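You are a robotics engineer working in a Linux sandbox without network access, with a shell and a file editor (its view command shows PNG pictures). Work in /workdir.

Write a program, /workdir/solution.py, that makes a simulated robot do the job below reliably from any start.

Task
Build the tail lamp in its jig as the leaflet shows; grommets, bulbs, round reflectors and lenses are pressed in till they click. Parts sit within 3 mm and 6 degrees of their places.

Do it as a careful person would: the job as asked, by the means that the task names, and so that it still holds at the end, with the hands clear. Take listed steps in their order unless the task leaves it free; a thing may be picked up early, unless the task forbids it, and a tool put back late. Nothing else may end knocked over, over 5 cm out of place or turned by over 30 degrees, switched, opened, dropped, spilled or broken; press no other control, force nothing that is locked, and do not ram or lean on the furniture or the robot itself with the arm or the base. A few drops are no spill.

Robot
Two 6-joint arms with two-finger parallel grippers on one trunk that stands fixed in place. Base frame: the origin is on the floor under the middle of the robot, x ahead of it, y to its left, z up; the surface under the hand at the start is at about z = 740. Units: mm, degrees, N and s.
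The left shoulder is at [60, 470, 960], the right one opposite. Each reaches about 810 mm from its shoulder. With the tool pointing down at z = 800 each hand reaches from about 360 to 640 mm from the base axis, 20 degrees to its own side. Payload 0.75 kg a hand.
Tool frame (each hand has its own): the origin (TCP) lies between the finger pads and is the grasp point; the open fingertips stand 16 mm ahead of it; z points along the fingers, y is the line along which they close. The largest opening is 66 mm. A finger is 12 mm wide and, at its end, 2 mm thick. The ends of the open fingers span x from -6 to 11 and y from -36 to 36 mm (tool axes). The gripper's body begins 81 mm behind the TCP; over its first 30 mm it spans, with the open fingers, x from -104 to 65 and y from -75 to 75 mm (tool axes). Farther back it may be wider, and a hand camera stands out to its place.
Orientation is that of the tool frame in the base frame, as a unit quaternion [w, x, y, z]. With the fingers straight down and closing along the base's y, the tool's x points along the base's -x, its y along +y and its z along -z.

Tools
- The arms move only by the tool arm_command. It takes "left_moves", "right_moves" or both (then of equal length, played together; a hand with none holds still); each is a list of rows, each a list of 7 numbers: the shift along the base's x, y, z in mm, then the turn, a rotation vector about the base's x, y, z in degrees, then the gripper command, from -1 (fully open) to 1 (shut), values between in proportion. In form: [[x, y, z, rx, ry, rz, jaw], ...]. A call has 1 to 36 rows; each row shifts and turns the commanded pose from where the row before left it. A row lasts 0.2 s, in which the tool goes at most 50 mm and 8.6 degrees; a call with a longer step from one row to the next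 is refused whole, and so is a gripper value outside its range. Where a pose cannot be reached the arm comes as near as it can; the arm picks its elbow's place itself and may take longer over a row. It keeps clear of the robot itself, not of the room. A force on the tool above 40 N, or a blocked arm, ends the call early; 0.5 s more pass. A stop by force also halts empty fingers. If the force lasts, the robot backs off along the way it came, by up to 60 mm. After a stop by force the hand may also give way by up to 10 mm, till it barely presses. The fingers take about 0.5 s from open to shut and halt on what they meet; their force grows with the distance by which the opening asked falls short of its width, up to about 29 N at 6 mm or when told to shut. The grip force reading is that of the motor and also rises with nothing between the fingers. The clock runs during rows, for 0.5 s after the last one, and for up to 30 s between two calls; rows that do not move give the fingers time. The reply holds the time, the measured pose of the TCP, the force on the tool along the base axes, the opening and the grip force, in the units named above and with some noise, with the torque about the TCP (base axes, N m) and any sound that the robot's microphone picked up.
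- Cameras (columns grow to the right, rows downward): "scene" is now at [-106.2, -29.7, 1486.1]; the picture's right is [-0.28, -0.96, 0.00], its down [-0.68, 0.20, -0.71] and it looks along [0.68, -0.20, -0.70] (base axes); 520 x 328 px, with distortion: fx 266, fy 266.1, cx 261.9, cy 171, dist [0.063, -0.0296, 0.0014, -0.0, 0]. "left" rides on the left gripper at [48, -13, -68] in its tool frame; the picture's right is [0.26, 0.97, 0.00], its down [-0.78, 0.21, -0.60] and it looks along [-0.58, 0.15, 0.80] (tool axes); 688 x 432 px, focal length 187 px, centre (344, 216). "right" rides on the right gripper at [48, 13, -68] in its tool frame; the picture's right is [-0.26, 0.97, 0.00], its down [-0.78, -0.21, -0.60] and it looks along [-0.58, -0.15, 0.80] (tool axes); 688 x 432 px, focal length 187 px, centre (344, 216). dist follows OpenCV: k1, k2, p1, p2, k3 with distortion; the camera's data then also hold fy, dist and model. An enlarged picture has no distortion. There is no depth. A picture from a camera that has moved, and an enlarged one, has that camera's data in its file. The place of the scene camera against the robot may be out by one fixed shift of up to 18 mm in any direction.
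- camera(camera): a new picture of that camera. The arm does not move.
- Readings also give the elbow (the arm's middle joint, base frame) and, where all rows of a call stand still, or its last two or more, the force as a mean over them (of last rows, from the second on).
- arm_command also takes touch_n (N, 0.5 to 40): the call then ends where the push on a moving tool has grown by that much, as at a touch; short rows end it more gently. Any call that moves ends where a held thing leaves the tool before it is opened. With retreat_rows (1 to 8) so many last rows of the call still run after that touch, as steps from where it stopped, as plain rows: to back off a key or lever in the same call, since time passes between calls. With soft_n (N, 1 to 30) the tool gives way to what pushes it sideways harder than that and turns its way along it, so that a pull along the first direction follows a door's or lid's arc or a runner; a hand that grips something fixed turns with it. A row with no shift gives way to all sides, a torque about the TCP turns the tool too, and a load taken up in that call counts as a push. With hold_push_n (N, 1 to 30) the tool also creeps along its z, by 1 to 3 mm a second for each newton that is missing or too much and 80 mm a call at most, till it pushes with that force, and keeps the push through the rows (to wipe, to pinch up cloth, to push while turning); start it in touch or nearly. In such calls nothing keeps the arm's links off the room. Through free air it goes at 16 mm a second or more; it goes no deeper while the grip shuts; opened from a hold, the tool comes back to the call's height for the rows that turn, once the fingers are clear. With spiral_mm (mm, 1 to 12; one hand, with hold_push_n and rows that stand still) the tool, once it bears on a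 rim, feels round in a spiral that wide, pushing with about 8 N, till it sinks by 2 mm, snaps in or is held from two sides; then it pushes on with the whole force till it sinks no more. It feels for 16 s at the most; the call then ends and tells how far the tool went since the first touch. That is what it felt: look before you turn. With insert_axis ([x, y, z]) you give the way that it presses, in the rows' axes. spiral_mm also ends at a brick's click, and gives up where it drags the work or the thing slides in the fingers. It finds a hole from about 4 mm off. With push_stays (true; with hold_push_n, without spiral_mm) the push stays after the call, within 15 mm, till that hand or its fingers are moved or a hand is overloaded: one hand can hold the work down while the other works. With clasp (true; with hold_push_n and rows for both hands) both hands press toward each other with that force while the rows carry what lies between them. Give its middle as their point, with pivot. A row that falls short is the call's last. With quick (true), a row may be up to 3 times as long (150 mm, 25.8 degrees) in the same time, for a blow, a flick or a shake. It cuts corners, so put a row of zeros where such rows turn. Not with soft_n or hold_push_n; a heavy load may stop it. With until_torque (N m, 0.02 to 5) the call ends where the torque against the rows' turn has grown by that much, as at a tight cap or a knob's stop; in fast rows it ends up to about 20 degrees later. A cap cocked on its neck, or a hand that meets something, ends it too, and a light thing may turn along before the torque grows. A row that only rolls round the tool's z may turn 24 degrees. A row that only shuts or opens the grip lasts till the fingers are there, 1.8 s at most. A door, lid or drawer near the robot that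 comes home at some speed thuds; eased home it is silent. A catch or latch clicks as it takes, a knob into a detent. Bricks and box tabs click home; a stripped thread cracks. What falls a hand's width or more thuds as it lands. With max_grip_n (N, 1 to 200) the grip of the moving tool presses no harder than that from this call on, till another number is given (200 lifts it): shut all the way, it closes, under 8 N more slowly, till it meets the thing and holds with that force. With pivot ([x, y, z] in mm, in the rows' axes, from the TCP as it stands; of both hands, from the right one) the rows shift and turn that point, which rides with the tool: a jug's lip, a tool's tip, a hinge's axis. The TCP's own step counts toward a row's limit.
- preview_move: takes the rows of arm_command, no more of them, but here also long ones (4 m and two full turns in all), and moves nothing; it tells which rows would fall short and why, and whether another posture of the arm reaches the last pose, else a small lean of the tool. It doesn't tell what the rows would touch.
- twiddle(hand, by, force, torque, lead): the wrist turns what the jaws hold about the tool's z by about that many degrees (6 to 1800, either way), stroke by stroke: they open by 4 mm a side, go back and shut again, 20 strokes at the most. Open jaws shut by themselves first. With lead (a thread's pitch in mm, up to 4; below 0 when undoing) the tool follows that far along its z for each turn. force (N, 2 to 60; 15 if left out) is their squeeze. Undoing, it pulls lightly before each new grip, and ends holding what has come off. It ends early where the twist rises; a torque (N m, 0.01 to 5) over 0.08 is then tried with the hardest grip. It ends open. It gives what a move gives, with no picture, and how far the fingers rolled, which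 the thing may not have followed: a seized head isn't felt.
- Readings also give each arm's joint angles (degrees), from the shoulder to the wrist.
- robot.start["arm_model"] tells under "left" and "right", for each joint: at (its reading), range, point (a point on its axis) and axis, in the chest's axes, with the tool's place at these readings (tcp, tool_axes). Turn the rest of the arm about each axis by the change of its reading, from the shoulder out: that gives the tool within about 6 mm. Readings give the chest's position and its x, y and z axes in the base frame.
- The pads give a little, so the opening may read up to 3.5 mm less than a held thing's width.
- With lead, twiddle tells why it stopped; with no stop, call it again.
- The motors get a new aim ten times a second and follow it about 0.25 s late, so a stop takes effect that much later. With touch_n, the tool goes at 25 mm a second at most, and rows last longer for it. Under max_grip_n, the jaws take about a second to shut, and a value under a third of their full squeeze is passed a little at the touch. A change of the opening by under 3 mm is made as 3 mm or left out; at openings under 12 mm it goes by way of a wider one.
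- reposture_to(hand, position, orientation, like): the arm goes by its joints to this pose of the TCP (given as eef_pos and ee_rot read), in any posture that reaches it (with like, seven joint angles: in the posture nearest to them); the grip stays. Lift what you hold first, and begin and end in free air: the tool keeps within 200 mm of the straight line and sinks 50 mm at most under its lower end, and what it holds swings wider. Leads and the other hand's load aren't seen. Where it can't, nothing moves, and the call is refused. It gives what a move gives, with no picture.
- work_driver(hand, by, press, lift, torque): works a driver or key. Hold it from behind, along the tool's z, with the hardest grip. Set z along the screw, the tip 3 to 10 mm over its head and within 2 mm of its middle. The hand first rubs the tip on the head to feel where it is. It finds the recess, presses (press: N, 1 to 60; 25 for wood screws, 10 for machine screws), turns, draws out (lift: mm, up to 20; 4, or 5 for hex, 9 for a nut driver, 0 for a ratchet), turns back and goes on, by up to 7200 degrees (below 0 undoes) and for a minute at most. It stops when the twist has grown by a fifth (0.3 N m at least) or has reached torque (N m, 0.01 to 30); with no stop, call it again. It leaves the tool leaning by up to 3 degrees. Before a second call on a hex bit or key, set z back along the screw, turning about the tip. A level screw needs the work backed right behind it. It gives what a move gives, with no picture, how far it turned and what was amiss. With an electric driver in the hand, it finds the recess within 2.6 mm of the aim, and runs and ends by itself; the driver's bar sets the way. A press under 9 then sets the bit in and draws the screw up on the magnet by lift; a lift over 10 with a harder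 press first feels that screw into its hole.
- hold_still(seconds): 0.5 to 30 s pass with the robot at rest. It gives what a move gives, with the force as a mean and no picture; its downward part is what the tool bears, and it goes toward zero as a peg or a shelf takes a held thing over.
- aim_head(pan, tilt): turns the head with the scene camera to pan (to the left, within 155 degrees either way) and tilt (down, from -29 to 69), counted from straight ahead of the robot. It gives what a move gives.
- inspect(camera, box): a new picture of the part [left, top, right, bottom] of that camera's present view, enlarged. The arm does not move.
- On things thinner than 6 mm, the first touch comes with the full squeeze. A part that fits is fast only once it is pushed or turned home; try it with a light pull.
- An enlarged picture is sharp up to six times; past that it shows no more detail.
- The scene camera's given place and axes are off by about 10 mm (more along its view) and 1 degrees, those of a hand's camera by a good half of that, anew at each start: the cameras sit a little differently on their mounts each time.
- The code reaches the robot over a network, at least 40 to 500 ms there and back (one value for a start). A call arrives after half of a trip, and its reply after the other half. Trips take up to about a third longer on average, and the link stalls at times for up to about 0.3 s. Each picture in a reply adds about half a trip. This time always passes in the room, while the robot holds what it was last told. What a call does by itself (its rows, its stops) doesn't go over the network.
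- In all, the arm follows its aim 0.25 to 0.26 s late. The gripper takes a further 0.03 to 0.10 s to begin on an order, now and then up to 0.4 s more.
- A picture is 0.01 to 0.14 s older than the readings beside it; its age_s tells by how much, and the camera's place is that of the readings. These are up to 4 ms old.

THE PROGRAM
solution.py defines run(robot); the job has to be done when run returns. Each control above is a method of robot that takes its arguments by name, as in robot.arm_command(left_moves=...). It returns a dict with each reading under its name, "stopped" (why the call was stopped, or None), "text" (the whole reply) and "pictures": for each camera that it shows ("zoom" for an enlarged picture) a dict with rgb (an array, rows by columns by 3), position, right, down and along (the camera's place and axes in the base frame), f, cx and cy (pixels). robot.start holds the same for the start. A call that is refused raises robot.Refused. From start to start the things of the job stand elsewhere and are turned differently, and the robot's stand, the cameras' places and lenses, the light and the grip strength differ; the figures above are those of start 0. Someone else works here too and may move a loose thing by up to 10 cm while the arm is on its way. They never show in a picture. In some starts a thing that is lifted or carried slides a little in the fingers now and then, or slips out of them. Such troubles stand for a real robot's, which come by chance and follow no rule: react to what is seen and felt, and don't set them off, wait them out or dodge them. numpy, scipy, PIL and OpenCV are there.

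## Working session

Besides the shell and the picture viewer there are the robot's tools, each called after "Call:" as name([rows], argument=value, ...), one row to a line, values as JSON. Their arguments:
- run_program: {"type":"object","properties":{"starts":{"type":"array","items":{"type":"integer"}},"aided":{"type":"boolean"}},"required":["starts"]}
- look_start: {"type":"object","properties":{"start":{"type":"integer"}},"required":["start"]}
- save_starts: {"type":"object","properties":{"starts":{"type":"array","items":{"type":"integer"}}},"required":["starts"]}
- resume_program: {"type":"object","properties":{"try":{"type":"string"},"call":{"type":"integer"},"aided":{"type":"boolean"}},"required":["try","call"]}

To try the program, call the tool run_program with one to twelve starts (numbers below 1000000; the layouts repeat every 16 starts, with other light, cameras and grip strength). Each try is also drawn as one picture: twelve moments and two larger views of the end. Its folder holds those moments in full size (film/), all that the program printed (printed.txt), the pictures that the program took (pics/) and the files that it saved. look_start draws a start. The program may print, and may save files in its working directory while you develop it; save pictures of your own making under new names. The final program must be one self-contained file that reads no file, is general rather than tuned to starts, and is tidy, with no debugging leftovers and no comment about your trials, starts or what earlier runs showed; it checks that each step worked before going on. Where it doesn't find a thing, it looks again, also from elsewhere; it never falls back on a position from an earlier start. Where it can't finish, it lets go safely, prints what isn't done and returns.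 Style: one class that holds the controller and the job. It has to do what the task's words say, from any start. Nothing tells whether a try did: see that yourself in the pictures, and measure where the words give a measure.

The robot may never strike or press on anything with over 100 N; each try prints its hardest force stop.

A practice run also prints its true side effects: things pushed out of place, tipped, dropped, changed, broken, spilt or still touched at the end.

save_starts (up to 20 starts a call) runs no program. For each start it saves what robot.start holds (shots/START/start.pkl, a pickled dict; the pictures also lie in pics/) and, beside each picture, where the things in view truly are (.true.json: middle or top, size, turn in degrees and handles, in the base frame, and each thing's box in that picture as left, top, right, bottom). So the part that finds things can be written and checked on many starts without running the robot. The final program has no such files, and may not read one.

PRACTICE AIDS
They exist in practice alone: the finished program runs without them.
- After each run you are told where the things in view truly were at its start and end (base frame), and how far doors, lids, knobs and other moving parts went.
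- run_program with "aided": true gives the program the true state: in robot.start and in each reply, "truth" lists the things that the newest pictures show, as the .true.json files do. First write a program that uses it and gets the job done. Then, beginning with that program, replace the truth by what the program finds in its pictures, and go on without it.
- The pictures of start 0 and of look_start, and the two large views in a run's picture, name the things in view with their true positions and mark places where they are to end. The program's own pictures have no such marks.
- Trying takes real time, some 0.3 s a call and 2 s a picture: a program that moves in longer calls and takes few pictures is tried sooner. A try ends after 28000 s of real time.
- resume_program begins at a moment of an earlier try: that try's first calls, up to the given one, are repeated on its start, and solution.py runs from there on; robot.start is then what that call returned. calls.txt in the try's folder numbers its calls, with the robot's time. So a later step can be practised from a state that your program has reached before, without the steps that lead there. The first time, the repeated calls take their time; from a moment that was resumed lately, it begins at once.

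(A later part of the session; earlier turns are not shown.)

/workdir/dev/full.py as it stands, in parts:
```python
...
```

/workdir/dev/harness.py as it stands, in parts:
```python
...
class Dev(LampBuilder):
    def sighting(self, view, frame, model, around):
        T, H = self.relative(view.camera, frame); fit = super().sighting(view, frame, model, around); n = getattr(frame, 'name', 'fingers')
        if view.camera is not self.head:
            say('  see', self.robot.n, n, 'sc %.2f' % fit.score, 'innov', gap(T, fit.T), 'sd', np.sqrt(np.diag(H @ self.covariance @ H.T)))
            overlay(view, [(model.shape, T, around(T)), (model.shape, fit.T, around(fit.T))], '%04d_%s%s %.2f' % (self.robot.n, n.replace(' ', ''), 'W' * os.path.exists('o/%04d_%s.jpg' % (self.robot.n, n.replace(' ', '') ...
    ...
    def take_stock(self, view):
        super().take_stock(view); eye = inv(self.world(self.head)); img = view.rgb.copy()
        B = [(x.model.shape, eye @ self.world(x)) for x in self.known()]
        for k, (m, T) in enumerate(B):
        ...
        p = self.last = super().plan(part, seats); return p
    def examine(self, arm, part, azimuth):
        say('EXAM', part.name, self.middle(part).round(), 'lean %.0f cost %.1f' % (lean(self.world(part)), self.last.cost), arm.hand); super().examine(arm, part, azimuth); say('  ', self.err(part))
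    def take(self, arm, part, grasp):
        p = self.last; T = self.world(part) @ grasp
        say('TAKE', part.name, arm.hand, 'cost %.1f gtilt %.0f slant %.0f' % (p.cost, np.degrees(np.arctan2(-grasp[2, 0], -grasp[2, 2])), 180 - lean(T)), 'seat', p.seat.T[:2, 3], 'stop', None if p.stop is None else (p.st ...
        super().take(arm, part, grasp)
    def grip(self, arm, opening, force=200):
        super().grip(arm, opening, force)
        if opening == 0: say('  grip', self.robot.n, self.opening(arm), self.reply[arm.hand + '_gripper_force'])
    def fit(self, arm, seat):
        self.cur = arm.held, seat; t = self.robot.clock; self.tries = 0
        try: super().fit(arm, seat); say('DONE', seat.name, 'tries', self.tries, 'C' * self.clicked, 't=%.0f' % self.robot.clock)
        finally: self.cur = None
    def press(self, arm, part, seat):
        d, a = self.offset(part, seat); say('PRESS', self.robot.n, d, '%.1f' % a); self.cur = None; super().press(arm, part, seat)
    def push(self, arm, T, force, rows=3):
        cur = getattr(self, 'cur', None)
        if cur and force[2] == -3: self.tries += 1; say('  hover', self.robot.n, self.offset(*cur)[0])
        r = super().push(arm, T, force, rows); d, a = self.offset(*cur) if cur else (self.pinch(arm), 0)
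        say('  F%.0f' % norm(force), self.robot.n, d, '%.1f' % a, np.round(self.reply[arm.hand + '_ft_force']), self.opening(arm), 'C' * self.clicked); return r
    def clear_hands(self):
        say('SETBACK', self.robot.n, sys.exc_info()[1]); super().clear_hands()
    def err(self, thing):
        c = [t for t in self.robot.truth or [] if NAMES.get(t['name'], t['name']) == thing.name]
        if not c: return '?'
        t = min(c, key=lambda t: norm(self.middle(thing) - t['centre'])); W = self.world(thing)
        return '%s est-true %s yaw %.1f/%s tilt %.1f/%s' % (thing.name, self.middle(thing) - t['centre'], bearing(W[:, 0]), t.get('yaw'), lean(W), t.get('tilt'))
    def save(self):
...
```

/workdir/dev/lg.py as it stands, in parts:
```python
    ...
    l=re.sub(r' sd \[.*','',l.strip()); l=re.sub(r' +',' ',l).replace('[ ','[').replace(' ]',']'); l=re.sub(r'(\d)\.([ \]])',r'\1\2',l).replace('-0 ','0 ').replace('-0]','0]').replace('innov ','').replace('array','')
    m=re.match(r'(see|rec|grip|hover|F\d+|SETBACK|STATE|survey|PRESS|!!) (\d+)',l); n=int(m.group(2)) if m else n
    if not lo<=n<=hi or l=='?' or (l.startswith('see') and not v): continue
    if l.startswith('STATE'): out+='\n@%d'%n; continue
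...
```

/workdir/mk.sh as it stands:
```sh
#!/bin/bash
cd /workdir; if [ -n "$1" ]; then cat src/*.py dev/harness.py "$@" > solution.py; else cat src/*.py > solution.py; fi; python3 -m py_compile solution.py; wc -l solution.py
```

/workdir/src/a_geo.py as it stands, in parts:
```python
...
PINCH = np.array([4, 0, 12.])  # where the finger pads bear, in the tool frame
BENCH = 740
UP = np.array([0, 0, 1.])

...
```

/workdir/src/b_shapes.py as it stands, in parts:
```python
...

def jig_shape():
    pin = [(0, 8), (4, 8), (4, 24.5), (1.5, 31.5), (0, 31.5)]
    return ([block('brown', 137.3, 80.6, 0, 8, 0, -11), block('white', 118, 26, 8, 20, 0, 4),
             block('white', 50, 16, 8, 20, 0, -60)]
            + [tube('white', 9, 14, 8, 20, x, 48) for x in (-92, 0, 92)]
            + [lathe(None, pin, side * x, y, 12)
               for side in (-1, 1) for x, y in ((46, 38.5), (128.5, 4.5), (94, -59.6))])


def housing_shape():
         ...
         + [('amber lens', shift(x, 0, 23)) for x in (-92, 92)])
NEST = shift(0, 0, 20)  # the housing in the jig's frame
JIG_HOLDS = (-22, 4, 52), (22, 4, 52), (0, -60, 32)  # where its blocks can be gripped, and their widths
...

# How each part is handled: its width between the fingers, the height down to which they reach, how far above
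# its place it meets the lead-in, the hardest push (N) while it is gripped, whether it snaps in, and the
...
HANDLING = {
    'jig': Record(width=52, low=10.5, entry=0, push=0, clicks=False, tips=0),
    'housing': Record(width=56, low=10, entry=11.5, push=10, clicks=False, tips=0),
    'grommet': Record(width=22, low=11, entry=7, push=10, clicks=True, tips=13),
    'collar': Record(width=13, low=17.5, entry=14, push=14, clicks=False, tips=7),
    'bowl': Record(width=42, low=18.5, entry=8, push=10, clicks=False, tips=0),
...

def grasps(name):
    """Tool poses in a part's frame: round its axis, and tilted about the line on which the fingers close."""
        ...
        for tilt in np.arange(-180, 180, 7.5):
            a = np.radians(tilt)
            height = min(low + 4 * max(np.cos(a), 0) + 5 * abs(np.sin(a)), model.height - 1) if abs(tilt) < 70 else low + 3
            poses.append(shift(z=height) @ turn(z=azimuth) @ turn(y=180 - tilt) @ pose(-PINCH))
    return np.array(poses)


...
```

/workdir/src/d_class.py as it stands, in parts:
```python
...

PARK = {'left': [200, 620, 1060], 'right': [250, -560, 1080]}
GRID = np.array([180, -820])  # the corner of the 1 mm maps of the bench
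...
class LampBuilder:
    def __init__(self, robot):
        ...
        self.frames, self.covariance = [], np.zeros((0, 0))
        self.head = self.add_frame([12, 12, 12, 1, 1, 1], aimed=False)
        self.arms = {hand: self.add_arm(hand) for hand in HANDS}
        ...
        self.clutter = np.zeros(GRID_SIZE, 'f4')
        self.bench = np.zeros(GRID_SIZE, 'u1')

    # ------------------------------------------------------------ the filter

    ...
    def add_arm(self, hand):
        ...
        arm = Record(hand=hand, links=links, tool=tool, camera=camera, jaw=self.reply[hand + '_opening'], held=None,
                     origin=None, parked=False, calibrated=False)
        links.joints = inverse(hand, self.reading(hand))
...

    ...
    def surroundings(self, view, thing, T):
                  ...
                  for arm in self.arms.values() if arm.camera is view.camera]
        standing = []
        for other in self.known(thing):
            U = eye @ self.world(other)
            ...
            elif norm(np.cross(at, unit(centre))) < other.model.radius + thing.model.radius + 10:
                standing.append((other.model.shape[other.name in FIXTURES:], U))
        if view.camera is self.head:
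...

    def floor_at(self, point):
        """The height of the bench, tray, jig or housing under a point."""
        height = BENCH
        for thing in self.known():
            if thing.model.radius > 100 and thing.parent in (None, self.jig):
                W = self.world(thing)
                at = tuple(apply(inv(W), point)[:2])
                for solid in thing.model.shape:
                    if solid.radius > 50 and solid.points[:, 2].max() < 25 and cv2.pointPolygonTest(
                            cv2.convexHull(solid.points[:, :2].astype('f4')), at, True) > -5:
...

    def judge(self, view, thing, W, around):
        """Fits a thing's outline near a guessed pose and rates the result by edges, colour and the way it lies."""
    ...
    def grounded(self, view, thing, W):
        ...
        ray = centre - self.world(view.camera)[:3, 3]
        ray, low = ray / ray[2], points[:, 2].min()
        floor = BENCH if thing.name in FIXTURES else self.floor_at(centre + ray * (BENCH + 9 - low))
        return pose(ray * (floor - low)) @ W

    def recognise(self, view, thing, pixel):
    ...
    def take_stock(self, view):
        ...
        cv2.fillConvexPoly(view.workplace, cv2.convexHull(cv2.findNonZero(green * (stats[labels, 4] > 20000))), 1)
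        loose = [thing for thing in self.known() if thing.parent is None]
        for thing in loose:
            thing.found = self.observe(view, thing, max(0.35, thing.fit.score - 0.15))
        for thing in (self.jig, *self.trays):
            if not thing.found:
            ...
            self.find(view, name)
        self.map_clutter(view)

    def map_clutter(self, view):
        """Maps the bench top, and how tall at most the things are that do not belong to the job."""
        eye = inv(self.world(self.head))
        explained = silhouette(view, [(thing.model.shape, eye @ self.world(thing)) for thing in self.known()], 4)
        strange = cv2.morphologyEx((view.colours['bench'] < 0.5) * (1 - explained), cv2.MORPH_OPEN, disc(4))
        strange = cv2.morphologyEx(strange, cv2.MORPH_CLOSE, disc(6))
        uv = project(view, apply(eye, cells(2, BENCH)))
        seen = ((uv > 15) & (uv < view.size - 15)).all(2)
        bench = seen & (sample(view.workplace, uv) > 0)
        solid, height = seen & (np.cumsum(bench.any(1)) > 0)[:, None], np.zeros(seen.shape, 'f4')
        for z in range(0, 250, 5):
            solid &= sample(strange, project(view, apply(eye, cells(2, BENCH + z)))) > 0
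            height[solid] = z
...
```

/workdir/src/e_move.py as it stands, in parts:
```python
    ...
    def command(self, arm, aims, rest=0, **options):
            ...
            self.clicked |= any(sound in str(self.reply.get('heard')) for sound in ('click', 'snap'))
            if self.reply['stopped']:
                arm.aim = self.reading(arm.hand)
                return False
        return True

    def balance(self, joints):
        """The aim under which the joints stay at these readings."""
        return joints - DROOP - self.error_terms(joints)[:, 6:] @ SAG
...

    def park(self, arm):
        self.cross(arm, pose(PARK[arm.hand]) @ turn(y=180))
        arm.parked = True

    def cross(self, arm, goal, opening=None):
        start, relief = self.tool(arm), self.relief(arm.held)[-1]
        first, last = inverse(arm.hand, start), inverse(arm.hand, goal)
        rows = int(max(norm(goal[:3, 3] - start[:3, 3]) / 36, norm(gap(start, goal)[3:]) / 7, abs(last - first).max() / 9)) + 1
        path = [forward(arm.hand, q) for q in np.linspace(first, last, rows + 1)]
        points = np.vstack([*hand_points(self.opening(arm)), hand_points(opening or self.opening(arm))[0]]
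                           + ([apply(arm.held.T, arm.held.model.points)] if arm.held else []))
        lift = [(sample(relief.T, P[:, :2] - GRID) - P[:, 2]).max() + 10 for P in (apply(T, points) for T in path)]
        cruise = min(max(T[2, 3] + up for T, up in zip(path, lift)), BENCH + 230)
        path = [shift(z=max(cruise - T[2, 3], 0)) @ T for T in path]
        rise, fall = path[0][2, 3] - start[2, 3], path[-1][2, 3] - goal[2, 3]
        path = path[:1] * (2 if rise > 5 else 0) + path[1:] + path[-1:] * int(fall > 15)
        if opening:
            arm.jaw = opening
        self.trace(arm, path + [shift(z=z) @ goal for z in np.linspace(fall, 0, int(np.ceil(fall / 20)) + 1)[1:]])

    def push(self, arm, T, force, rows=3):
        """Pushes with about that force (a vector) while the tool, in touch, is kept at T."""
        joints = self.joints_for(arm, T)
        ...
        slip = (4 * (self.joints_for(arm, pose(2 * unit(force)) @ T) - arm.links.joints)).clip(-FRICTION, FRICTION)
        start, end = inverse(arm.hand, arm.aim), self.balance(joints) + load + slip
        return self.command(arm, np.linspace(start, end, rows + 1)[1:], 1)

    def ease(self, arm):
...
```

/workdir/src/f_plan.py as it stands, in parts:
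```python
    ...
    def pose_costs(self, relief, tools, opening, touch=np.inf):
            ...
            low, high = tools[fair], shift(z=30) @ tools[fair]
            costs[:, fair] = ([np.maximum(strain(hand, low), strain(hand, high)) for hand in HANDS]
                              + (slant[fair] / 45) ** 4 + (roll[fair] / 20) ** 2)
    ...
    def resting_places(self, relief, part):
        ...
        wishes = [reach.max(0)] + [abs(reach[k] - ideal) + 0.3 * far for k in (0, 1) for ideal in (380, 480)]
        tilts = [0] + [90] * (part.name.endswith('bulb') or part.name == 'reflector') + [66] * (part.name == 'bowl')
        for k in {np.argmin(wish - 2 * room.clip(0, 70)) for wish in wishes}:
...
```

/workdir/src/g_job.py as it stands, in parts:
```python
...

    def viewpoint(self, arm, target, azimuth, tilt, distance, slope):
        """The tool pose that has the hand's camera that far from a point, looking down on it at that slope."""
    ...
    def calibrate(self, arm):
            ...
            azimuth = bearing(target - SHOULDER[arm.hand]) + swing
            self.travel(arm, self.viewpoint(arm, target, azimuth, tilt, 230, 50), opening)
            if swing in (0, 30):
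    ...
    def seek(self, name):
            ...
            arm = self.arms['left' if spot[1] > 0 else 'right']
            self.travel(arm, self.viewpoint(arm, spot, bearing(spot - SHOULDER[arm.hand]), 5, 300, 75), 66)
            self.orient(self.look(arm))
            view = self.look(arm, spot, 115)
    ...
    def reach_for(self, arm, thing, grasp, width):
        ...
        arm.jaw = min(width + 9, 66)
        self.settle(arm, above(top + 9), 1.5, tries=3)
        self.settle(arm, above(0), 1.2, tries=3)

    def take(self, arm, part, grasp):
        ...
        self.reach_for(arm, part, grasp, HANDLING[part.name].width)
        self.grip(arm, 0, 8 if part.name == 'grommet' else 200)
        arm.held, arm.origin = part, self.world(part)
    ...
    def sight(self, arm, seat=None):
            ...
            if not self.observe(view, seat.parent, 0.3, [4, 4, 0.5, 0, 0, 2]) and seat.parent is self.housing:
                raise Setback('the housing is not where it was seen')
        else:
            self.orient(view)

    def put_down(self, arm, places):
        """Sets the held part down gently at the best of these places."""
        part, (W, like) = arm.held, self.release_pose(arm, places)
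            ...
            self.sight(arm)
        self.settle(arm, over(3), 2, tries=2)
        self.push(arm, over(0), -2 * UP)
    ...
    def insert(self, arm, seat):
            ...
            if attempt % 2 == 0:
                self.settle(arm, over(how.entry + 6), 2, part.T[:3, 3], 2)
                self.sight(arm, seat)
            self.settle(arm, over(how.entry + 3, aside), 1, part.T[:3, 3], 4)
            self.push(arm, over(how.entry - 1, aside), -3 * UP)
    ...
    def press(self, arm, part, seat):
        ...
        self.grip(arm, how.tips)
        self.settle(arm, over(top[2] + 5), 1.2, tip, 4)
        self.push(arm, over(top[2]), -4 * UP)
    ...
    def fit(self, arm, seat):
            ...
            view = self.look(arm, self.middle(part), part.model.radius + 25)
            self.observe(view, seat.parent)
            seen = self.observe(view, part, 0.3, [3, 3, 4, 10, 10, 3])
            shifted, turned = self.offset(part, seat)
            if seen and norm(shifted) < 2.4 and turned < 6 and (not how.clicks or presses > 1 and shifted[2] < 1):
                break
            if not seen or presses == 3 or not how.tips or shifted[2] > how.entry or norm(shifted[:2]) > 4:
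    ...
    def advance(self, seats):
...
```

```bash
cd /workdir && python3 - <<'E'
exec(open('dev/ed.py').read())
redef('a_geo','''
def strain(hand, T, wall):
    """How awkward tool poses are for an arm: about 0 when easy, infinite beyond its range, the trunk or the wall."""
    q = inverse(hand, T)
    room = np.concatenate([np.minimum(q - [-120, -60, 33, -125, 14, -165], [120, 65, 165, 125, 118, 165] - q),
                           leeway(T, wall)], -1)
    cost = (np.maximum(1 - room / [1, 5, 25, 80, 20, 30, 15, 25], 0) ** 2).sum(-1)
    return np.where((room > 0).all(-1), cost, np.inf)


def leeway(T, wall):
    """How much nearer the hand and wrist may come to the robot's trunk and to the wall on its right."""
    P = HULL @ np.swapaxes(T[..., :3, :3], -1, -2) + T[..., None, :3, 3]
    trunk = (P[..., 0] + (P[..., 2] - 900).clip(0)).min(-1) - 183
    return np.stack([trunk, (P[..., 1] - HULL_ROOM).min(-1) - wall], -1)
''')
sub('a_geo','BENCH = 740\n','''HULL = np.array([(x, side * y, z) for x, y, z in ((-26, 75, -81), (28, 75, -81), (67, 25, -78), (-105, 22, -96))
                 for side in (-1, 1)] + [(0, 0, -200)])  # the corners of the hand, and the wrist
HULL_ROOM = np.array([15] * 8 + [65])
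BENCH = 740
''')
redef('b_shapes','''
def jig_shape():
    pin = [(0, 10), (3.9, 10), (3.9, 26), (1.6, 32), (0, 32)]
    return ([block('brown', 137.5, 80.6, 2, 10, 0, -11), block('white', 118, 26.2, 10, 22, 0, 4),
             block('white', 50, 16.1, 10, 22, 0, -60)]
            + [tube('white', 8.5, 14, 10, 21.7, x, 48) for x in (-92, 0, 92)]
            + [lathe(None, pin, side * x, y, 12)
               for side in (-1, 1) for x, y in ((46, 38.4), (128.4, 5), (93.9, -59.6))])
''')
sub('b_shapes','NEST = shift(0, 0, 20)','NEST = shift(0, 0, 22)','width=52, low=10.5','width=52, low=12.5','low=10, entry=11.5','low=10, entry=10',
 'width=22, low=11, entry=7, push=10','width=22, low=10, entry=7, push=8','width=13, low=17.5','width=13, low=18.5',
 '''            a = np.radians(tilt)
            height = min(low + 4 * max(np.cos(a), 0) + 5 * abs(np.sin(a)), model.height - 1) if abs(tilt) < 70 else low + 3
''','''            ahead = abs(rot([0, tilt, 0])[2]) @ (5, 0, 4)  # how far the fingertips reach beyond the pads' middle
            height = (min(low + ahead, model.height - 1) if abs(tilt) < 70 else
                      min(low + 3, model.height - 2 - ahead) if abs(tilt) > 120 else low + 3)
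''')
sub('d_class',"'right': [250, -560, 1080]","'right': [230, -480, 1080]",
 "        self.bench = np.zeros(GRID_SIZE, 'u1')\n","        self.bench = np.zeros(GRID_SIZE, 'u1')\n        self.overview, self.wall = None, GRID[1]\n",
 "origin=None, parked=False, calibrated=False)","origin=None, parked=False, calibrated=False, astray=False)",
 "standing.append((other.model.shape[other.name in FIXTURES:], U))","standing.append((other.model.shape[int(other.name in FIXTURES and raised):], U))",
 "        standing = []\n","        standing, raised = [], apply(inv(eye) @ T, thing.model.points)[:, 2].min() > BENCH + 4\n",
 "        ray, low = ray / ray[2], points[:, 2].min()\n        floor = BENCH if thing.name in FIXTURES else self.floor_at(centre + ray * (BENCH + 9 - low))\n        return pose(ray * (floor - low)) @ W",
 "        ray, low = ray / ray[2], points[:, 2].min()\n        if thing.name in FIXTURES:\n            return pose(ray * (BENCH - W[2, 3])) @ W\n        return pose(ray * (self.floor_at(centre + ray * (BENCH + 9 - low)) - low)) @ W",
 """        loose = [thing for thing in self.known() if thing.parent is None]
        for thing in loose:
            thing.found = self.observe(view, thing, max(0.35, thing.fit.score - 0.15))
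""","""        for thing in self.known():
            if thing.name in FIXTURES:
                self.observe(view, thing, 0.3, [8, 8, 0, 0, 0, 3])
            elif not thing.parent:
                thing.found = self.observe(view, thing, np.clip(thing.fit.score - 0.15, 0.35, 0.5)) or self.on_lamp(thing)
""",
 """        self.map_clutter(view)

    def map_clutter(self, view):
        \"\"\"Maps the bench top, and how tall at most the things are that do not belong to the job.\"\"\"
        eye = inv(self.world(self.head))
""","""        eye = inv(self.world(self.head))
""",
"""        strange = cv2.morphologyEx(strange, cv2.MORPH_CLOSE, disc(6))
""","""        self.overview = Record(f=view.f, centre=view.centre, size=view.size, workplace=view.workplace,
                               strange=cv2.morphologyEx(strange, cv2.MORPH_CLOSE, disc(6)))
        self.map_bench()

    def map_bench(self):
        \"\"\"Maps the bench top up to the wall, and how tall at most the things are that do not belong to the job.\"\"\"
        view, eye = self.overview, inv(self.world(self.head))
""",
"""        solid, height = seen & (np.cumsum(bench.any(1)) > 0)[:, None], np.zeros(seen.shape, 'f4')
""","""        self.wall = GRID[1] + 2 * np.argmax(bench.sum(0) > 20)
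        solid = seen & (np.cumsum(bench.any(1)) > 15)[:, None] & (cells(2, 0)[..., 1] > self.wall + 15)
        height = np.zeros(seen.shape, 'f4')
""","sample(strange, project(view, apply(eye, cells(2, BENCH + z))))","sample(view.strange, project(view, apply(eye, cells(2, BENCH + z))))",
"    def judge(self","""    def on_lamp(self, part):
        return self.floor_at(self.middle(part), part) > BENCH + 15

    def judge(self""","    def floor_at(self, point):","    def floor_at(self, point, *but):","        for thing in self.known():\n            if thing.model.radius > 100 and thing.parent in","        for thing in self.known(*but):\n            if thing.model.radius > 100 and thing.parent in",
"self.floor_at(centre + ray * (BENCH + 9 - low))","self.floor_at(centre + ray * (BENCH + 9 - low), thing)")
sub('e_move',"""            if self.reply['stopped']:
                arm.aim = self.reading(arm.hand)
                return False
""","""            if self.reply['stopped']:
                arm.aim = self.reading(arm.hand)
                return False
            if any('out of reach' in key for key in self.reply):
                arm.astray = True
                raise Setback(f'the {arm.hand} hand fell short of its place')
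""",
"self.balance(joints) + load + slip\n","self.balance(joints) + load + slip\n        end[1:3] = min(end[1], 68), max(end[2], 25)\n")
redef('e_move','''
    def settle(self, arm, T, within, tries, point=PINCH, weights=(1, 1, 0.5)):
        """Moves through free air to T and corrects until a point of the tool is that near; gives what is left."""
        for _ in range(tries):
            trust = 0.3 if norm(gap(self.tool(arm), T)[:3]) < 12 else 0.15
            self.glide(arm, T)
            arm.aim = nudge(arm.aim, trust * gap(T, self.tool(arm)).clip(-4, 4))
            miss = apply(self.tool(arm), point) - apply(T, point)
            if norm(miss * weights) < within:
                break
        return miss
''')
redef('e_move','''
    def park(self, arm):
        self.cross(arm, pose(PARK[arm.hand]) @ turn(y=180))
        if arm.astray:  # a move that fell short has shifted the robot's aim
            arm.aim, arm.astray = forward(arm.hand, self.balance(arm.links.joints)), False
        arm.parked = True
''')
redef('e_move','''
    def cross(self, arm, goal, opening=None):
        start, relief = self.tool(arm), cv2.dilate(self.relief(arm.held)[0], np.ones((41, 41), 'u1'))
        first, last = inverse(arm.hand, start), inverse(arm.hand, goal)
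        way = gap(start, goal)
        rows = int(max(norm(way[:3]) / 34, norm(way[3:]) / 7, abs(last - first).max() / 9)) + 1
        path = [forward(arm.hand, q) for q in np.linspace(first, last, 2 * rows + 1)]
        path = [shift(*-leeway(T, self.wall).clip(-99, 0)) @ T for T in path]
        points = np.vstack([*hand_points(self.opening(arm)), hand_points(opening or self.opening(arm))[0]]
                           + ([apply(arm.held.T, arm.held.model.points)] if arm.held else []))
        cruise = max(T[2, 3] + (sample(relief.T, P[:, :2] - GRID) - P[:, 2]).max() + 17
                     for T in path for P in [apply(T, points)])
        path = [shift(z=max(min(cruise, BENCH + 230) - T[2, 3], 0)) @ T for T in path[::2]]
        rise, fall = path[0][2, 3] - start[2, 3], path[-1][2, 3] - goal[2, 3]
        path = path[:1] * (2 if rise > 5 else 0) + path[1:] + path[-1:] * int(fall > 10)
        arm.jaw = opening or arm.jaw
        self.trace(arm, path + [shift(z=z) @ goal for z in np.linspace(fall, 0, int(np.ceil(fall / 20)) + 1)[1:]])
''')
sub('f_plan','strain(hand, low), strain(hand, high)','strain(hand, low, self.wall), strain(hand, high, self.wall)',
 "tilts = [0] + [90] * (part.name.endswith('bulb') or part.name == 'reflector') + [66] * (part.name == 'bowl')","tilts = HANDLING[part.name].stops")
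redef('g_job','''
    def viewpoints(self, arm, target, azimuth, distance, stances):
        """Tool poses, with their costs, that have the hand's camera that far from a point and looking at it.

        A stance is the tool's tilt with the slope at which the camera looks down.
        """
        relief, options = self.relief(), []
        for swing in (0, -30, 30, -60, 60, -100, 100, -140, 140):
            for tilt, slope in stances:
                heading = turn(z=azimuth + swing)
                eye = apply(pose(target) @ heading @ turn(y=slope), [-distance, 0, 0])
                T = pose(eye) @ heading @ turn(y=180 - tilt) @ pose(-arm.camera.T[:3, 3])
                while inverse(arm.hand, T)[2] < 42:
                    T[:2, 3] -= 10 * unit(T[:2, 3] - SHOULDER[arm.hand][:2])
                cost = (strain(arm.hand, T, self.wall) + self.crowding(relief, shift(z=-10) @ T[None], 66)[0]
                        + (swing / 70) ** 2 + slope / 50 + norm(apply(T, arm.camera.T[:3, 3]) - eye) / 60)
                options += [(cost, T)] * int(np.isfinite(cost))
        return options

    def view_from(self, arm, options, opening=66):
        if not options:
            raise Setback(f'the {arm.hand} hand finds no place to look from')
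        self.travel(arm, min(options, key=lambda option: option[0])[1], opening)
''','viewpoint')
sub('g_job',"self.travel(arm, self.viewpoint(arm, target, azimuth, tilt, 230, 50), opening)","self.view_from(arm, self.viewpoints(arm, target, azimuth, 230, [(tilt, 50), (0, 70)]), opening)",
 "            self.travel(arm, self.viewpoint(arm, spot, bearing(spot - SHOULDER[arm.hand]), 5, 300, 75), 66)\n","            self.view_from(arm, self.viewpoints(arm, spot, bearing(spot - SHOULDER[arm.hand]), 300, [(5, 75), (15, 60)]))\n",
 "        self.settle(arm, above(top + 9), 1.5, tries=3)\n        self.settle(arm, above(0), 1.2, tries=3)\n",
 """        self.settle(arm, above(top + 9), 2, 3)
        if norm(self.settle(arm, above(0), 1.4, 4, weights=(0.7, 0.7, 1))) > 4:
            raise Setback(f'the fingers did not get round the {thing.name}')
""","8 if part.name == 'grommet'","16 if part.name == 'grommet'","self.settle(arm, over(3), 2, tries=2)","self.settle(arm, over(3), 2, 2)",
 "2, part.T[:3, 3], 2)","2, 2, part.T[:3, 3])","1, part.T[:3, 3], 4)","1, 4, part.T[:3, 3])","1.2, tip, 4)","1.2, 4, tip)",
 """        plan = self.plan_slide()
""","""        self.map_bench()
        plan = self.plan_slide()
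""",
 """            self.observe(view, seat.parent)
            seen = self.observe(view, part, 0.3, [3, 3, 4, 10, 10, 3])
            shifted, turned = self.offset(part, seat)
            if seen and norm(shifted) < 2.4 and turned < 6 and (not how.clicks or presses > 1 and shifted[2] < 1):
                break
""","""            self.observe(view, seat.parent)
            self.assume(part, seat.T, [0.5, 0.5, 3, 1.5, 1.5, 1], seat.parent)
            seen = self.observe(view, part, 0.3, [3, 3, 4, 10, 10, 3])
            shifted, turned = self.offset(part, seat)
            proud = shifted[2] + part.model.radius * np.radians(lean(part.T))
            if seen and norm(shifted) < 2.4 and turned < 6 and proud < (1 if how.clicks else 3) and presses >= 2 * how.clicks:
                break
""",
"""                raise Setback('the housing is not where it was seen')
        else:""","""                raise Setback('the housing is not where it was seen')
            if part is self.housing:
                view = self.glance(self.middle(part))
                self.observe(view, self.jig, 0.25)
                self.observe(view, part, 0.25)
        else:""",
"""        plan = min((self.plan(part, seats) for part in self.loose(name)), key=lambda option: option.cost)
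""","""        plan = min((self.plan(part, seats) for part in self.loose(name)),
                   key=lambda option: (not self.on_lamp(option.part), option.cost))
""")
redef('g_job','''
    def examine(self, arm, part, azimuth):
        """Looks at a loose part from the side, if need be from two, and finds out just how it lies."""
        centre, options = self.middle(part), []
        for cost, T in self.viewpoints(arm, centre, azimuth, 165 + part.model.radius / 2, [(20, 42), (5, 50), (5, 65)]):
            eye = inv(T @ arm.camera.T)
            covered = hidden(apply(eye @ self.world(part), part.model.points[::7]),
                             [(thing.model.shape, eye @ self.world(thing)) for thing in self.known(part)])
            options.append((cost + 4 * covered.mean(), T))
        for _ in range(2):
            self.view_from(arm, options)
            view = self.look(arm, centre, part.model.radius + 25)
            self.orient(view, part)
            if part.model.radius > 40:
                if self.observe(view, part, 0.4, [6, 6, 1, 1, 1, 6]):
                    return
            else:
                view.colours = colour_maps(view.rgb)
                self.unexplained(view, part)
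                heart = apply(self.relative(arm.camera, part)[0], part.model.shape[0].centre)
                fit = self.recognise(view, part, project(view, heart))
                if fit.score > 0.35 and fit.merit > 0.3:
                    return self.adopt(view, part, fit)
            options = [(cost - norm(gap(T, self.tool(arm))) / 60, T) for cost, T in options]
        self.miss(part)
''')
sub('d_class',"    def floor_at(","""    def glance(self, point):
        \"\"\"An enlarged picture from the head camera round a point.\"\"\"
        whole, at = self.robot.start['pictures']['scene'], apply(inv(self.world(self.head)), point)
        centre = whole['f'] * at[:2] / at[2] + (whole['cx'], whole['cy'])
        box = np.r_[centre - (64, 40), centre + (64, 40)].round().astype(int).tolist()
        picture = self.robot.inspect(camera='scene', box=box)['pictures']['zoom']
        return make_view(self.head, *(picture[key] for key in ('rgb', 'f', 'cx', 'cy')))

    def floor_at(""",
"whole, at = self.robot.start['pictures']['scene'], apply(inv(self.world(self.head)), point)\n        centre = whole['f'] * at[:2] / at[2] + (whole['cx'], whole['cy'])","centre = project(self.head, apply(inv(self.world(self.head)), point))",
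"        self.head = self.add_frame([12, 12, 12, 1, 1, 1], aimed=False)","        scene = self.reply['pictures']['scene']\n        self.head = self.add_frame([12, 12, 12, 1, 1, 1], f=scene['f'], centre=(scene['cx'], scene['cy']), aimed=False)")
sub('dev/harness.py',"        if view.camera is not self.head:\n            say('  see'","        if view.size[0] < 1000:\n            say('  see'",
"    def clear_hands(self):","""    def settle(self, arm, T, *a, **k):
        n = self.robot.n; m = super().settle(arm, T, *a, **k); say('  set', self.robot.n, self.robot.n - n, m); return m
    def sight(self, arm, seat=None):
        T = arm.held.T; super().sight(arm, seat); say('  inhand', self.robot.n, gap(T @ shift(z=HANDLING[arm.held.name].low), arm.held.T @ shift(z=HANDLING[arm.held.name].low)))
    def clear_hands(self):""",
"        try: super().fit(arm, seat); say('DONE', seat.name, 'tries', self.tries, 'C' * self.clicked, 't=%.0f' % self.robot.clock)","        try: super().fit(arm, seat); say('DONE', seat.name, 'tries', self.tries, 'C' * self.clicked, 't=%.0f' % self.robot.clock, self.offset(seat.part, seat)[0], self.err(seat.part))",
"return '%s est-true %s yaw %.1f/%s tilt %.1f/%s' % (thing.name, self.middle(thing) - t['centre'], bearing(W[:, 0]), t.get('yaw'), lean(W), t.get('tilt'))","return 'e%s %stilt %.0f/%s' % (self.middle(thing) - t['centre'], 'yaw %.0f/%.0f ' % (bearing(W[:, 0]) % 180, t.get('yaw') % 180) if thing.model.symmetry else '', lean(W), t.get('tilt'))")
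sub('dev/lg.py',"(see|rec|grip","(see|set|inhand|rec|grip","(l.startswith('see') and not v)","(l.startswith(('see','set','inhand')) and not v)")
s=open('src/b_shapes.py').read()
a=s.index('# How each part is handled'); b=s.index('def grasps')
s=s[:a]+'''def handling(width, low, entry=0, push=0, tips=0, clicks=False, stops=(0,)):
    """How a part is handled.

    width: its width between the fingers; low: the height down to which they reach; entry: how far above its place
    it meets the lead-in; push: the hardest push on it while it is gripped; tips: the opening at which the
    fingertips can press on its top; clicks: whether it snaps in; stops: the tilts at which it may be put down.
    """
    return Record(width=width, low=low, entry=entry, push=push, tips=tips, clicks=clicks, stops=stops)


HANDLING = {
    'jig': handling(52, 12.5),
    'housing': handling(56, 10, entry=10, push=10),
    'grommet': handling(22, 10, entry=7, push=8, tips=13, clicks=True),
    'collar': handling(13, 18.5, entry=14, push=14, tips=7, stops=(0, 71)),
    'bowl': handling(42, 18.5, entry=8, push=10, stops=(0, 66)),
    'white bulb': handling(20, 26, entry=11, push=26, tips=4, clicks=True, stops=(0, 90)),
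    'amber bulb': handling(20, 26, entry=11, push=26, tips=4, clicks=True, stops=(0, 90)),
    'reflector': handling(38, 10, entry=8, push=26, tips=13, clicks=True, stops=(25, 90)),
    'red lens': handling(56, 20, entry=7, push=26, tips=24, clicks=True),
    'amber lens': handling(56, 20, entry=7, push=26, tips=24, clicks=True),
}


'''+s[b:]
open('src/b_shapes.py','w').write(s)
E
./mk.sh dev/full.py
```

```text
1791 solution.py
```

Call:
run_program(starts=[2,6,7,8,14], aided=true)

```text
start 2: the program ran to its end; ended at 1973 s after 1102 calls; force stops 1, the hardest at 44 N; side effects: none; picture: runs/023_start2/film.png
truly, at the start (base frame, mm): lamp jig middle [420.0, -86.0, 756.0], turned -4.0 degrees; lamp housing middle [585.0, 200.0, 764.0], turned -86.0 degrees; reflector bowl middle [330.0, -282.0, 762.0], turned -92.0 degrees; reflector bowl middle [526.0, -407.0, 762.0], turned -163.0 degrees; reflector bowl middle [628.0, -510.0, 753.0], turned 80.0 degrees; reflector bowl middle [512.0, -535.0, 762.0], turned -15.0 degrees; steel collar middle [380.0, -448.0, 761.0], turned -180.0 degrees; steel collar middle [423.0, -434.0, 761.0], turned -112.0 degrees; steel collar middle [384.0, -557.0, 761.0], turned 24.0 degrees; amber bulb middle [360.0, -517.0, 770.0], turned 135.0 degrees; white bulb middle [451.0, -356.0, 770.0], turned -90.0 degrees; white bulb middle [512.0, -473.0, 770.0], turned 50.0 degrees; amber bulb middle [504.0, -606.0, 761.0], turned 105.0 degrees; amber lens middle [418.0, 90.0, 767.0], turned -90.0 degrees; red lens middle [442.0, 222.0, 767.0], turned -90.0 degrees; amber lens middle [333.0, 90.0, 767.0], turned -90.0 degrees
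truly, at the end (base frame, mm): lamp jig middle [395.0, -65.0, 756.0], turned -3.0 degrees; lamp housing middle [394.0, -64.0, 777.0], turned -3.0 degrees; reflector bowl middle [304.0, -48.0, 789.0], turned 49.0 degrees; reflector bowl middle [368.0, -53.0, 789.0], turned -21.0 degrees; steel collar middle [306.0, -1.0, 775.0], turned 30.0 degrees; steel collar middle [398.0, -6.0, 775.0], turned 73.0 degrees; steel collar middle [489.0, -12.0, 775.0], turned 164.0 degrees; amber bulb middle [303.0, -49.0, 794.0], turned -4.0 degrees; amber lens middle [487.0, -60.0, 803.0], turned 177.0 degrees; red lens middle [395.0, -54.0, 803.0], turned -3.0 degrees; amber lens middle [303.0, -49.0, 803.0], turned -3.0 degrees; round reflector middle [362.0, -110.0, 776.0], turned 38.0 degrees; round reflector middle [421.0, -114.0, 776.0], turned 109.0 degrees; rubber grommet middle [306.0, -1.0, 769.0], turned 153.0 degrees; rubber grommet middle [398.0, -6.0, 769.0], turned 96.0 degrees; rubber grommet middle [490.0, -12.0, 769.0], turned 9.0 degrees
Trying again: the left arm was stopped: stopped in row 1 (left hand): the held thing left the tool; the commanded pose is now the measured one.
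Trying again: the fingers did not get round the housing.
Trying again: the fingers did not get round the housing.
Trying again: the housing is not home.
Trying again: the grommet is not where it was seen.
Trying again: the grommet does not go in.
Trying again: the white bulb does not go in.
The tail lamp is built.

start 6: the program ran to its end; ended at 684 s after 345 calls; force stops 0; side effects: none; picture: runs/023_start6/film.png
truly, at the start (base frame, mm): lamp jig middle [480.0, -30.0, 756.0], turned -90.0 degrees; lamp housing middle [528.0, 270.0, 764.0], turned -90.0 degrees; reflector bowl middle [415.0, -464.0, 762.0], turned 78.0 degrees; reflector bowl middle [592.0, -300.0, 762.0], turned -5.0 degrees; reflector bowl middle [555.0, -366.0, 762.0], turned -90.0 degrees; reflector bowl middle [571.0, -517.0, 753.0], turned -19.0 degrees; steel collar middle [507.0, -347.0, 761.0], turned 180.0 degrees; steel collar middle [341.0, -384.0, 761.0], turned -70.0 degrees; steel collar middle [595.0, -464.0, 761.0], turned 15.0 degrees; amber bulb middle [446.0, -219.0, 770.0], turned 79.0 degrees; white bulb middle [452.0, -323.0, 770.0], turned -74.0 degrees; white bulb middle [446.0, -366.0, 770.0], turned -21.0 degrees; amber bulb middle [496.0, -483.0, 761.0], turned -161.0 degrees; amber lens middle [418.0, 190.0, 767.0], turned -90.0 degrees; red lens middle [418.0, 320.0, 767.0], turned -90.0 degrees; amber lens middle [333.0, 190.0, 767.0], turned -90.0 degrees
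truly, at the end (base frame, mm): lamp jig middle [350.0, -11.0, 756.0], turned -95.0 degrees; lamp housing middle [351.0, -11.0, 777.0], turned -95.0 degrees; reflector bowl middle [415.0, -464.0, 762.0], turned 78.0 degrees; reflector bowl middle [592.0, -300.0, 762.0], turned -5.0 degrees; reflector bowl middle [555.0, -366.0, 762.0], turned -90.0 degrees; reflector bowl middle [571.0, -517.0, 753.0], turned -19.0 degrees; steel collar middle [507.0, -347.0, 761.0], turned 180.0 degrees; steel collar middle [341.0, -384.0, 761.0], turned -70.0 degrees; steel collar middle [595.0, -464.0, 761.0], turned 15.0 degrees; amber bulb middle [446.0, -219.0, 770.0], turned 79.0 degrees; white bulb middle [452.0, -323.0, 770.0], turned -74.0 degrees; white bulb middle [446.0, -366.0, 770.0], turned -21.0 degrees; amber bulb middle [496.0, -483.0, 761.0], turned -161.0 degrees; amber lens middle [417.0, 192.0, 767.0], turned -91.0 degrees; red lens middle [418.0, 322.0, 767.0], turned -91.0 degrees; amber lens middle [332.0, 193.0, 767.0], turned -91.0 degrees
Trying again: the grommet is not home.
Trying again: the grommet is not where it was seen.
Trying again: there is no way to bring the grommet to its seat.
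Trying again: the grommet is not where it was seen.
Trying again: there is no way to bring the grommet to its seat.
Trying again: there is no way to bring the grommet to its seat.
Trying again: there is no way to bring the grommet to its seat.
Trying again: there is no way to bring the grommet to its seat.
Trying again: there is no way to bring the grommet to its seat.
Trying again: there is no way to bring the grommet to its seat.
Trying again: there is no way to bring the grommet to its seat.
Trying again: there is no way to bring the grommet to its seat.
Trying again: there is no way to bring the grommet to its seat.
Trying again: there is no way to bring the grommet to its seat.
Trying again: there is no way to bring the grommet to its seat.
Trying again: there is no way to bring the grommet to its seat.
Not fitted: grommet, grommet, collar, collar, collar, bowl, bowl, bowl, bowl, white bulb, white bulb, amber bulb, amber bulb, reflector, reflector, red lens, amber lens, amber lens

start 7: the program ran to its end; ended at 1584 s after 871 calls; force stops 2, the hardest at 54 N; side effects: none; picture: runs/023_start7/film.png
truly, at the start (base frame, mm): lamp jig middle [515.0, -67.0, 756.0], turned 175.0 degrees; lamp housing middle [540.0, 277.0, 764.0], turned -86.0 degrees; reflector bowl middle [551.0, -214.0, 762.0], turned -89.0 degrees; reflector bowl middle [553.0, -286.0, 762.0], turned -89.0 degrees; reflector bowl middle [587.0, -360.0, 762.0], turned -95.0 degrees; reflector bowl middle [511.0, -530.0, 753.0], turned -14.0 degrees; steel collar middle [425.0, -363.0, 761.0], turned 158.0 degrees; steel collar middle [514.0, -368.0, 761.0], turned 156.0 degrees; steel collar middle [306.0, -456.0, 761.0], turned 76.0 degrees; amber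 bulb middle [383.0, -203.0, 770.0], turned -172.0 degrees; white bulb middle [486.0, -313.0, 770.0], turned 25.0 degrees; white bulb middle [373.0, -281.0, 770.0], turned 80.0 degrees; amber bulb middle [443.0, -498.0, 761.0], turned -79.0 degrees; amber lens middle [436.0, 190.0, 767.0], turned -86.0 degrees; red lens middle [427.0, 320.0, 767.0], turned -86.0 degrees; amber lens middle [351.0, 184.0, 767.0], turned -86.0 degrees
truly, at the end (base frame, mm): lamp jig middle [417.0, 2.0, 756.0], turned 169.0 degrees; lamp housing middle [417.0, 2.0, 777.0], turned 168.0 degrees; reflector bowl middle [551.0, -214.0, 762.0], turned -89.0 degrees; reflector bowl middle [553.0, -286.0, 762.0], turned -89.0 degrees; reflector bowl middle [587.0, -360.0, 762.0], turned -95.0 degrees; reflector bowl middle [511.0, -530.0, 753.0], turned -14.0 degrees; steel collar middle [425.0, -363.0, 761.0], turned 158.0 degrees; steel collar middle [514.0, -368.0, 761.0], turned 156.0 degrees; steel collar middle [306.0, -456.0, 761.0], turned 76.0 degrees; amber bulb middle [383.0, -203.0, 770.0], turned -172.0 degrees; white bulb middle [486.0, -313.0, 770.0], turned 25.0 degrees; white bulb middle [373.0, -281.0, 770.0], turned 80.0 degrees; amber bulb middle [443.0, -498.0, 761.0], turned -79.0 degrees; amber lens middle [436.0, 190.0, 767.0], turned -86.0 degrees; red lens middle [427.0, 320.0, 767.0], turned -86.0 degrees; amber lens middle [351.0, 184.0, 767.0], turned -86.0 degrees
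Trying again: the grommet is not home.
Trying again: the fingers did not get round the grommet.
Trying again: the grommet is not where it was seen.
Trying again: the grommet is not where it was seen.
Trying again: the grommet is not where it was seen.
Trying again: the left arm was stopped: stopped in row 14 (left hand): the force on the tool passed its limit at 54 N (the readings are from after the stop); the commanded pose is now the measured one.
Trying again: the grommet is not where it was seen.
Trying again: the grommet is not where it was seen.
Trying again: the grommet is not where it was seen.
Trying again: the grommet is not where it was seen.
Trying again: the grommet is not where it was seen.
Trying again: the grommet is not where it was seen.
Trying again: the grommet is not where it was seen.
Trying again: the grommet is not where it was seen.
Trying again: the grommet is not where it was seen.
Not fitted: grommet, collar, collar, collar, bowl, bowl, bowl, bowl, white bulb, white bulb, amber bulb, amber bulb, reflector, reflector, red lens, amber lens, amber lens

start 8: the program ran to its end; ended at 2046 s after 1112 calls; force stops 1, the hardest at 42 N; side effects: lamp bowl on the floor; picture: runs/023_start8/film.png
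truly, at the start (base frame, mm): lamp jig middle [428.0, -162.0, 756.0], turned -13.0 degrees; lamp housing middle [489.0, 192.0, 764.0], turned -81.0 degrees; reflector bowl middle [536.0, -318.0, 762.0], turned 39.0 degrees; reflector bowl middle [538.0, -404.0, 762.0], turned 165.0 degrees; reflector bowl middle [540.0, -472.0, 762.0], turned -18.0 degrees; reflector bowl middle [505.0, -538.0, 762.0], turned -90.0 degrees; steel collar middle [457.0, -357.0, 761.0], turned -179.0 degrees; steel collar middle [260.0, -429.0, 761.0], turned -22.0 degrees; steel collar middle [261.0, -337.0, 761.0], turned 91.0 degrees; amber bulb middle [382.0, -308.0, 770.0], turned 178.0 degrees; white bulb middle [349.0, -407.0, 770.0], turned 117.0 degrees; white bulb middle [430.0, -466.0, 772.0], turned -90.0 degrees; amber bulb middle [467.0, -594.0, 761.0], turned 57.0 degrees; amber lens middle [393.0, 96.0, 767.0], turned -81.0 degrees; red lens middle [373.0, 225.0, 767.0], turned -81.0 degrees; amber lens middle [309.0, 83.0, 767.0], turned -81.0 degrees
truly, at the end (base frame, mm): lamp jig middle [409.0, -72.0, 756.0], turned -2.0 degrees; lamp housing middle [351.0, -328.0, 772.0], turned -87.0 degrees; reflector bowl middle [367.0, -417.0, 792.0], turned 56.0 degrees; reflector bowl middle [574.0, -101.0, 18.0], turned -88.0 degrees; reflector bowl middle [358.0, -234.0, 773.0], turned -64.0 degrees; reflector bowl middle [361.0, -299.0, 780.0], turned 75.0 degrees; steel collar middle [409.0, -326.0, 764.0], turned 86.0 degrees; steel collar middle [404.0, -234.0, 755.0], turned 166.0 degrees; steel collar middle [413.0, -417.0, 774.0], turned -67.0 degrees; amber bulb middle [444.0, -267.0, 750.0], turned -173.0 degrees; white bulb middle [418.0, -271.0, 750.0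], turned -176.0 degrees; white bulb middle [364.0, -352.0, 791.0], turned -87.0 degrees; amber bulb middle [467.0, -594.0, 761.0], turned 57.0 degrees; amber lens middle [393.0, 96.0, 767.0], turned -81.0 degrees; red lens middle [373.0, 225.0, 767.0], turned -81.0 degrees; amber lens middle [309.0, 83.0, 767.0], turned -81.0 degrees
Trying again: the white bulb does not go in.
Trying again: the white bulb does not go in.
Trying again: the white bulb does not go in.
Trying again: the white bulb does not go in.
Trying again: the white bulb is not where it was seen.
Trying again: the white bulb is not where it was seen.
Trying again: the white bulb is not where it was seen.
Trying again: the right arm was stopped: stopped in row 9 (right hand): the force on the tool passed its limit at 42 N (the readings are from after the stop); the commanded pose is now the measured one.
Trying again: the white bulb is not where it was seen.
Trying again: there is no way to bring the white bulb to its seat.
Trying again: there is no way to bring the white bulb to its seat.
Trying again: there is no way to bring the white bulb to its seat.
Trying again: there is no way to bring the white bulb to its seat.
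Not fitted: white bulb, amber bulb, amber bulb, reflector, reflector, red lens, amber lens, amber lens

start 14: the program ran to its end; ended at 312 s after 180 calls; force stops 0; side effects: none; picture: runs/023_start14/film.png
truly, at the start (base frame, mm): lamp jig middle [490.0, -106.0, 756.0], turned 13.0 degrees; lamp housing middle [596.0, 168.0, 764.0], turned -91.0 degrees; reflector bowl middle [605.0, -322.0, 762.0], turned -90.0 degrees; reflector bowl middle [605.0, -394.0, 762.0], turned -90.0 degrees; reflector bowl middle [582.0, -474.0, 762.0], turned -84.0 degrees; reflector bowl middle [623.0, -625.0, 753.0], turned 123.0 degrees; steel collar middle [503.0, -438.0, 761.0], turned -144.0 degrees; steel collar middle [454.0, -384.0, 761.0], turned 149.0 degrees; steel collar middle [338.0, -379.0, 752.0], turned 68.0 degrees; amber bulb middle [443.0, -297.0, 770.0], turned -50.0 degrees; white bulb middle [664.0, -434.0, 761.0], turned 44.0 degrees; white bulb middle [500.0, -351.0, 770.0], turned 169.0 degrees; amber bulb middle [555.0, -615.0, 761.0], turned -2.0 degrees; amber lens middle [484.0, 90.0, 767.0], turned -91.0 degrees; red lens middle [453.0, 264.0, 767.0], turned 174.0 degrees; amber lens middle [399.0, 92.0, 767.0], turned -91.0 degrees
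truly, at the end (base frame, mm): lamp jig middle [461.0, -65.0, 756.0], turned 0.0 degrees; lamp housing middle [596.0, 168.0, 764.0], turned -91.0 degrees; reflector bowl middle [605.0, -322.0, 762.0], turned -90.0 degrees; reflector bowl middle [605.0, -394.0, 762.0], turned -90.0 degrees; reflector bowl middle [582.0, -474.0, 762.0], turned -84.0 degrees; reflector bowl middle [623.0, -625.0, 753.0], turned 123.0 degrees; steel collar middle [503.0, -438.0, 761.0], turned -144.0 degrees; steel collar middle [454.0, -384.0, 761.0], turned 149.0 degrees; steel collar middle [338.0, -379.0, 752.0], turned 68.0 degrees; amber bulb middle [443.0, -297.0, 770.0], turned -50.0 degrees; white bulb middle [664.0, -434.0, 761.0], turned 44.0 degrees; white bulb middle [500.0, -351.0, 770.0], turned 169.0 degrees; amber bulb middle [555.0, -615.0, 761.0], turned -2.0 degrees; amber lens middle [484.0, 90.0, 767.0], turned -91.0 degrees; red lens middle [453.0, 264.0, 767.0], turned 174.0 degrees; amber lens middle [399.0, 92.0, 767.0], turned -91.0 degrees
Trying again: there is no way to bring the housing to its seat.
Trying again: there is no way to bring the housing to its seat.
Trying again: there is no way to bring the housing to its seat.
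Trying again: there is no way to bring the housing to its seat.
Trying again: there is no way to bring the housing to its seat.
Trying again: there is no way to bring the housing to its seat.
Trying again: there is no way to bring the housing to its seat.
Trying again: there is no way to bring the housing to its seat.
Trying again: there is no way to bring the housing to its seat.
Trying again: there is no way to bring the housing to its seat.
Trying again: there is no way to bring the housing to its seat.
Not fitted: housing, grommet, grommet, grommet, collar, collar, collar, bowl, bowl, bowl, bowl, white bulb, white bulb, amber bulb, amber bulb, reflector, reflector, red lens, amber lens, amber lens
```

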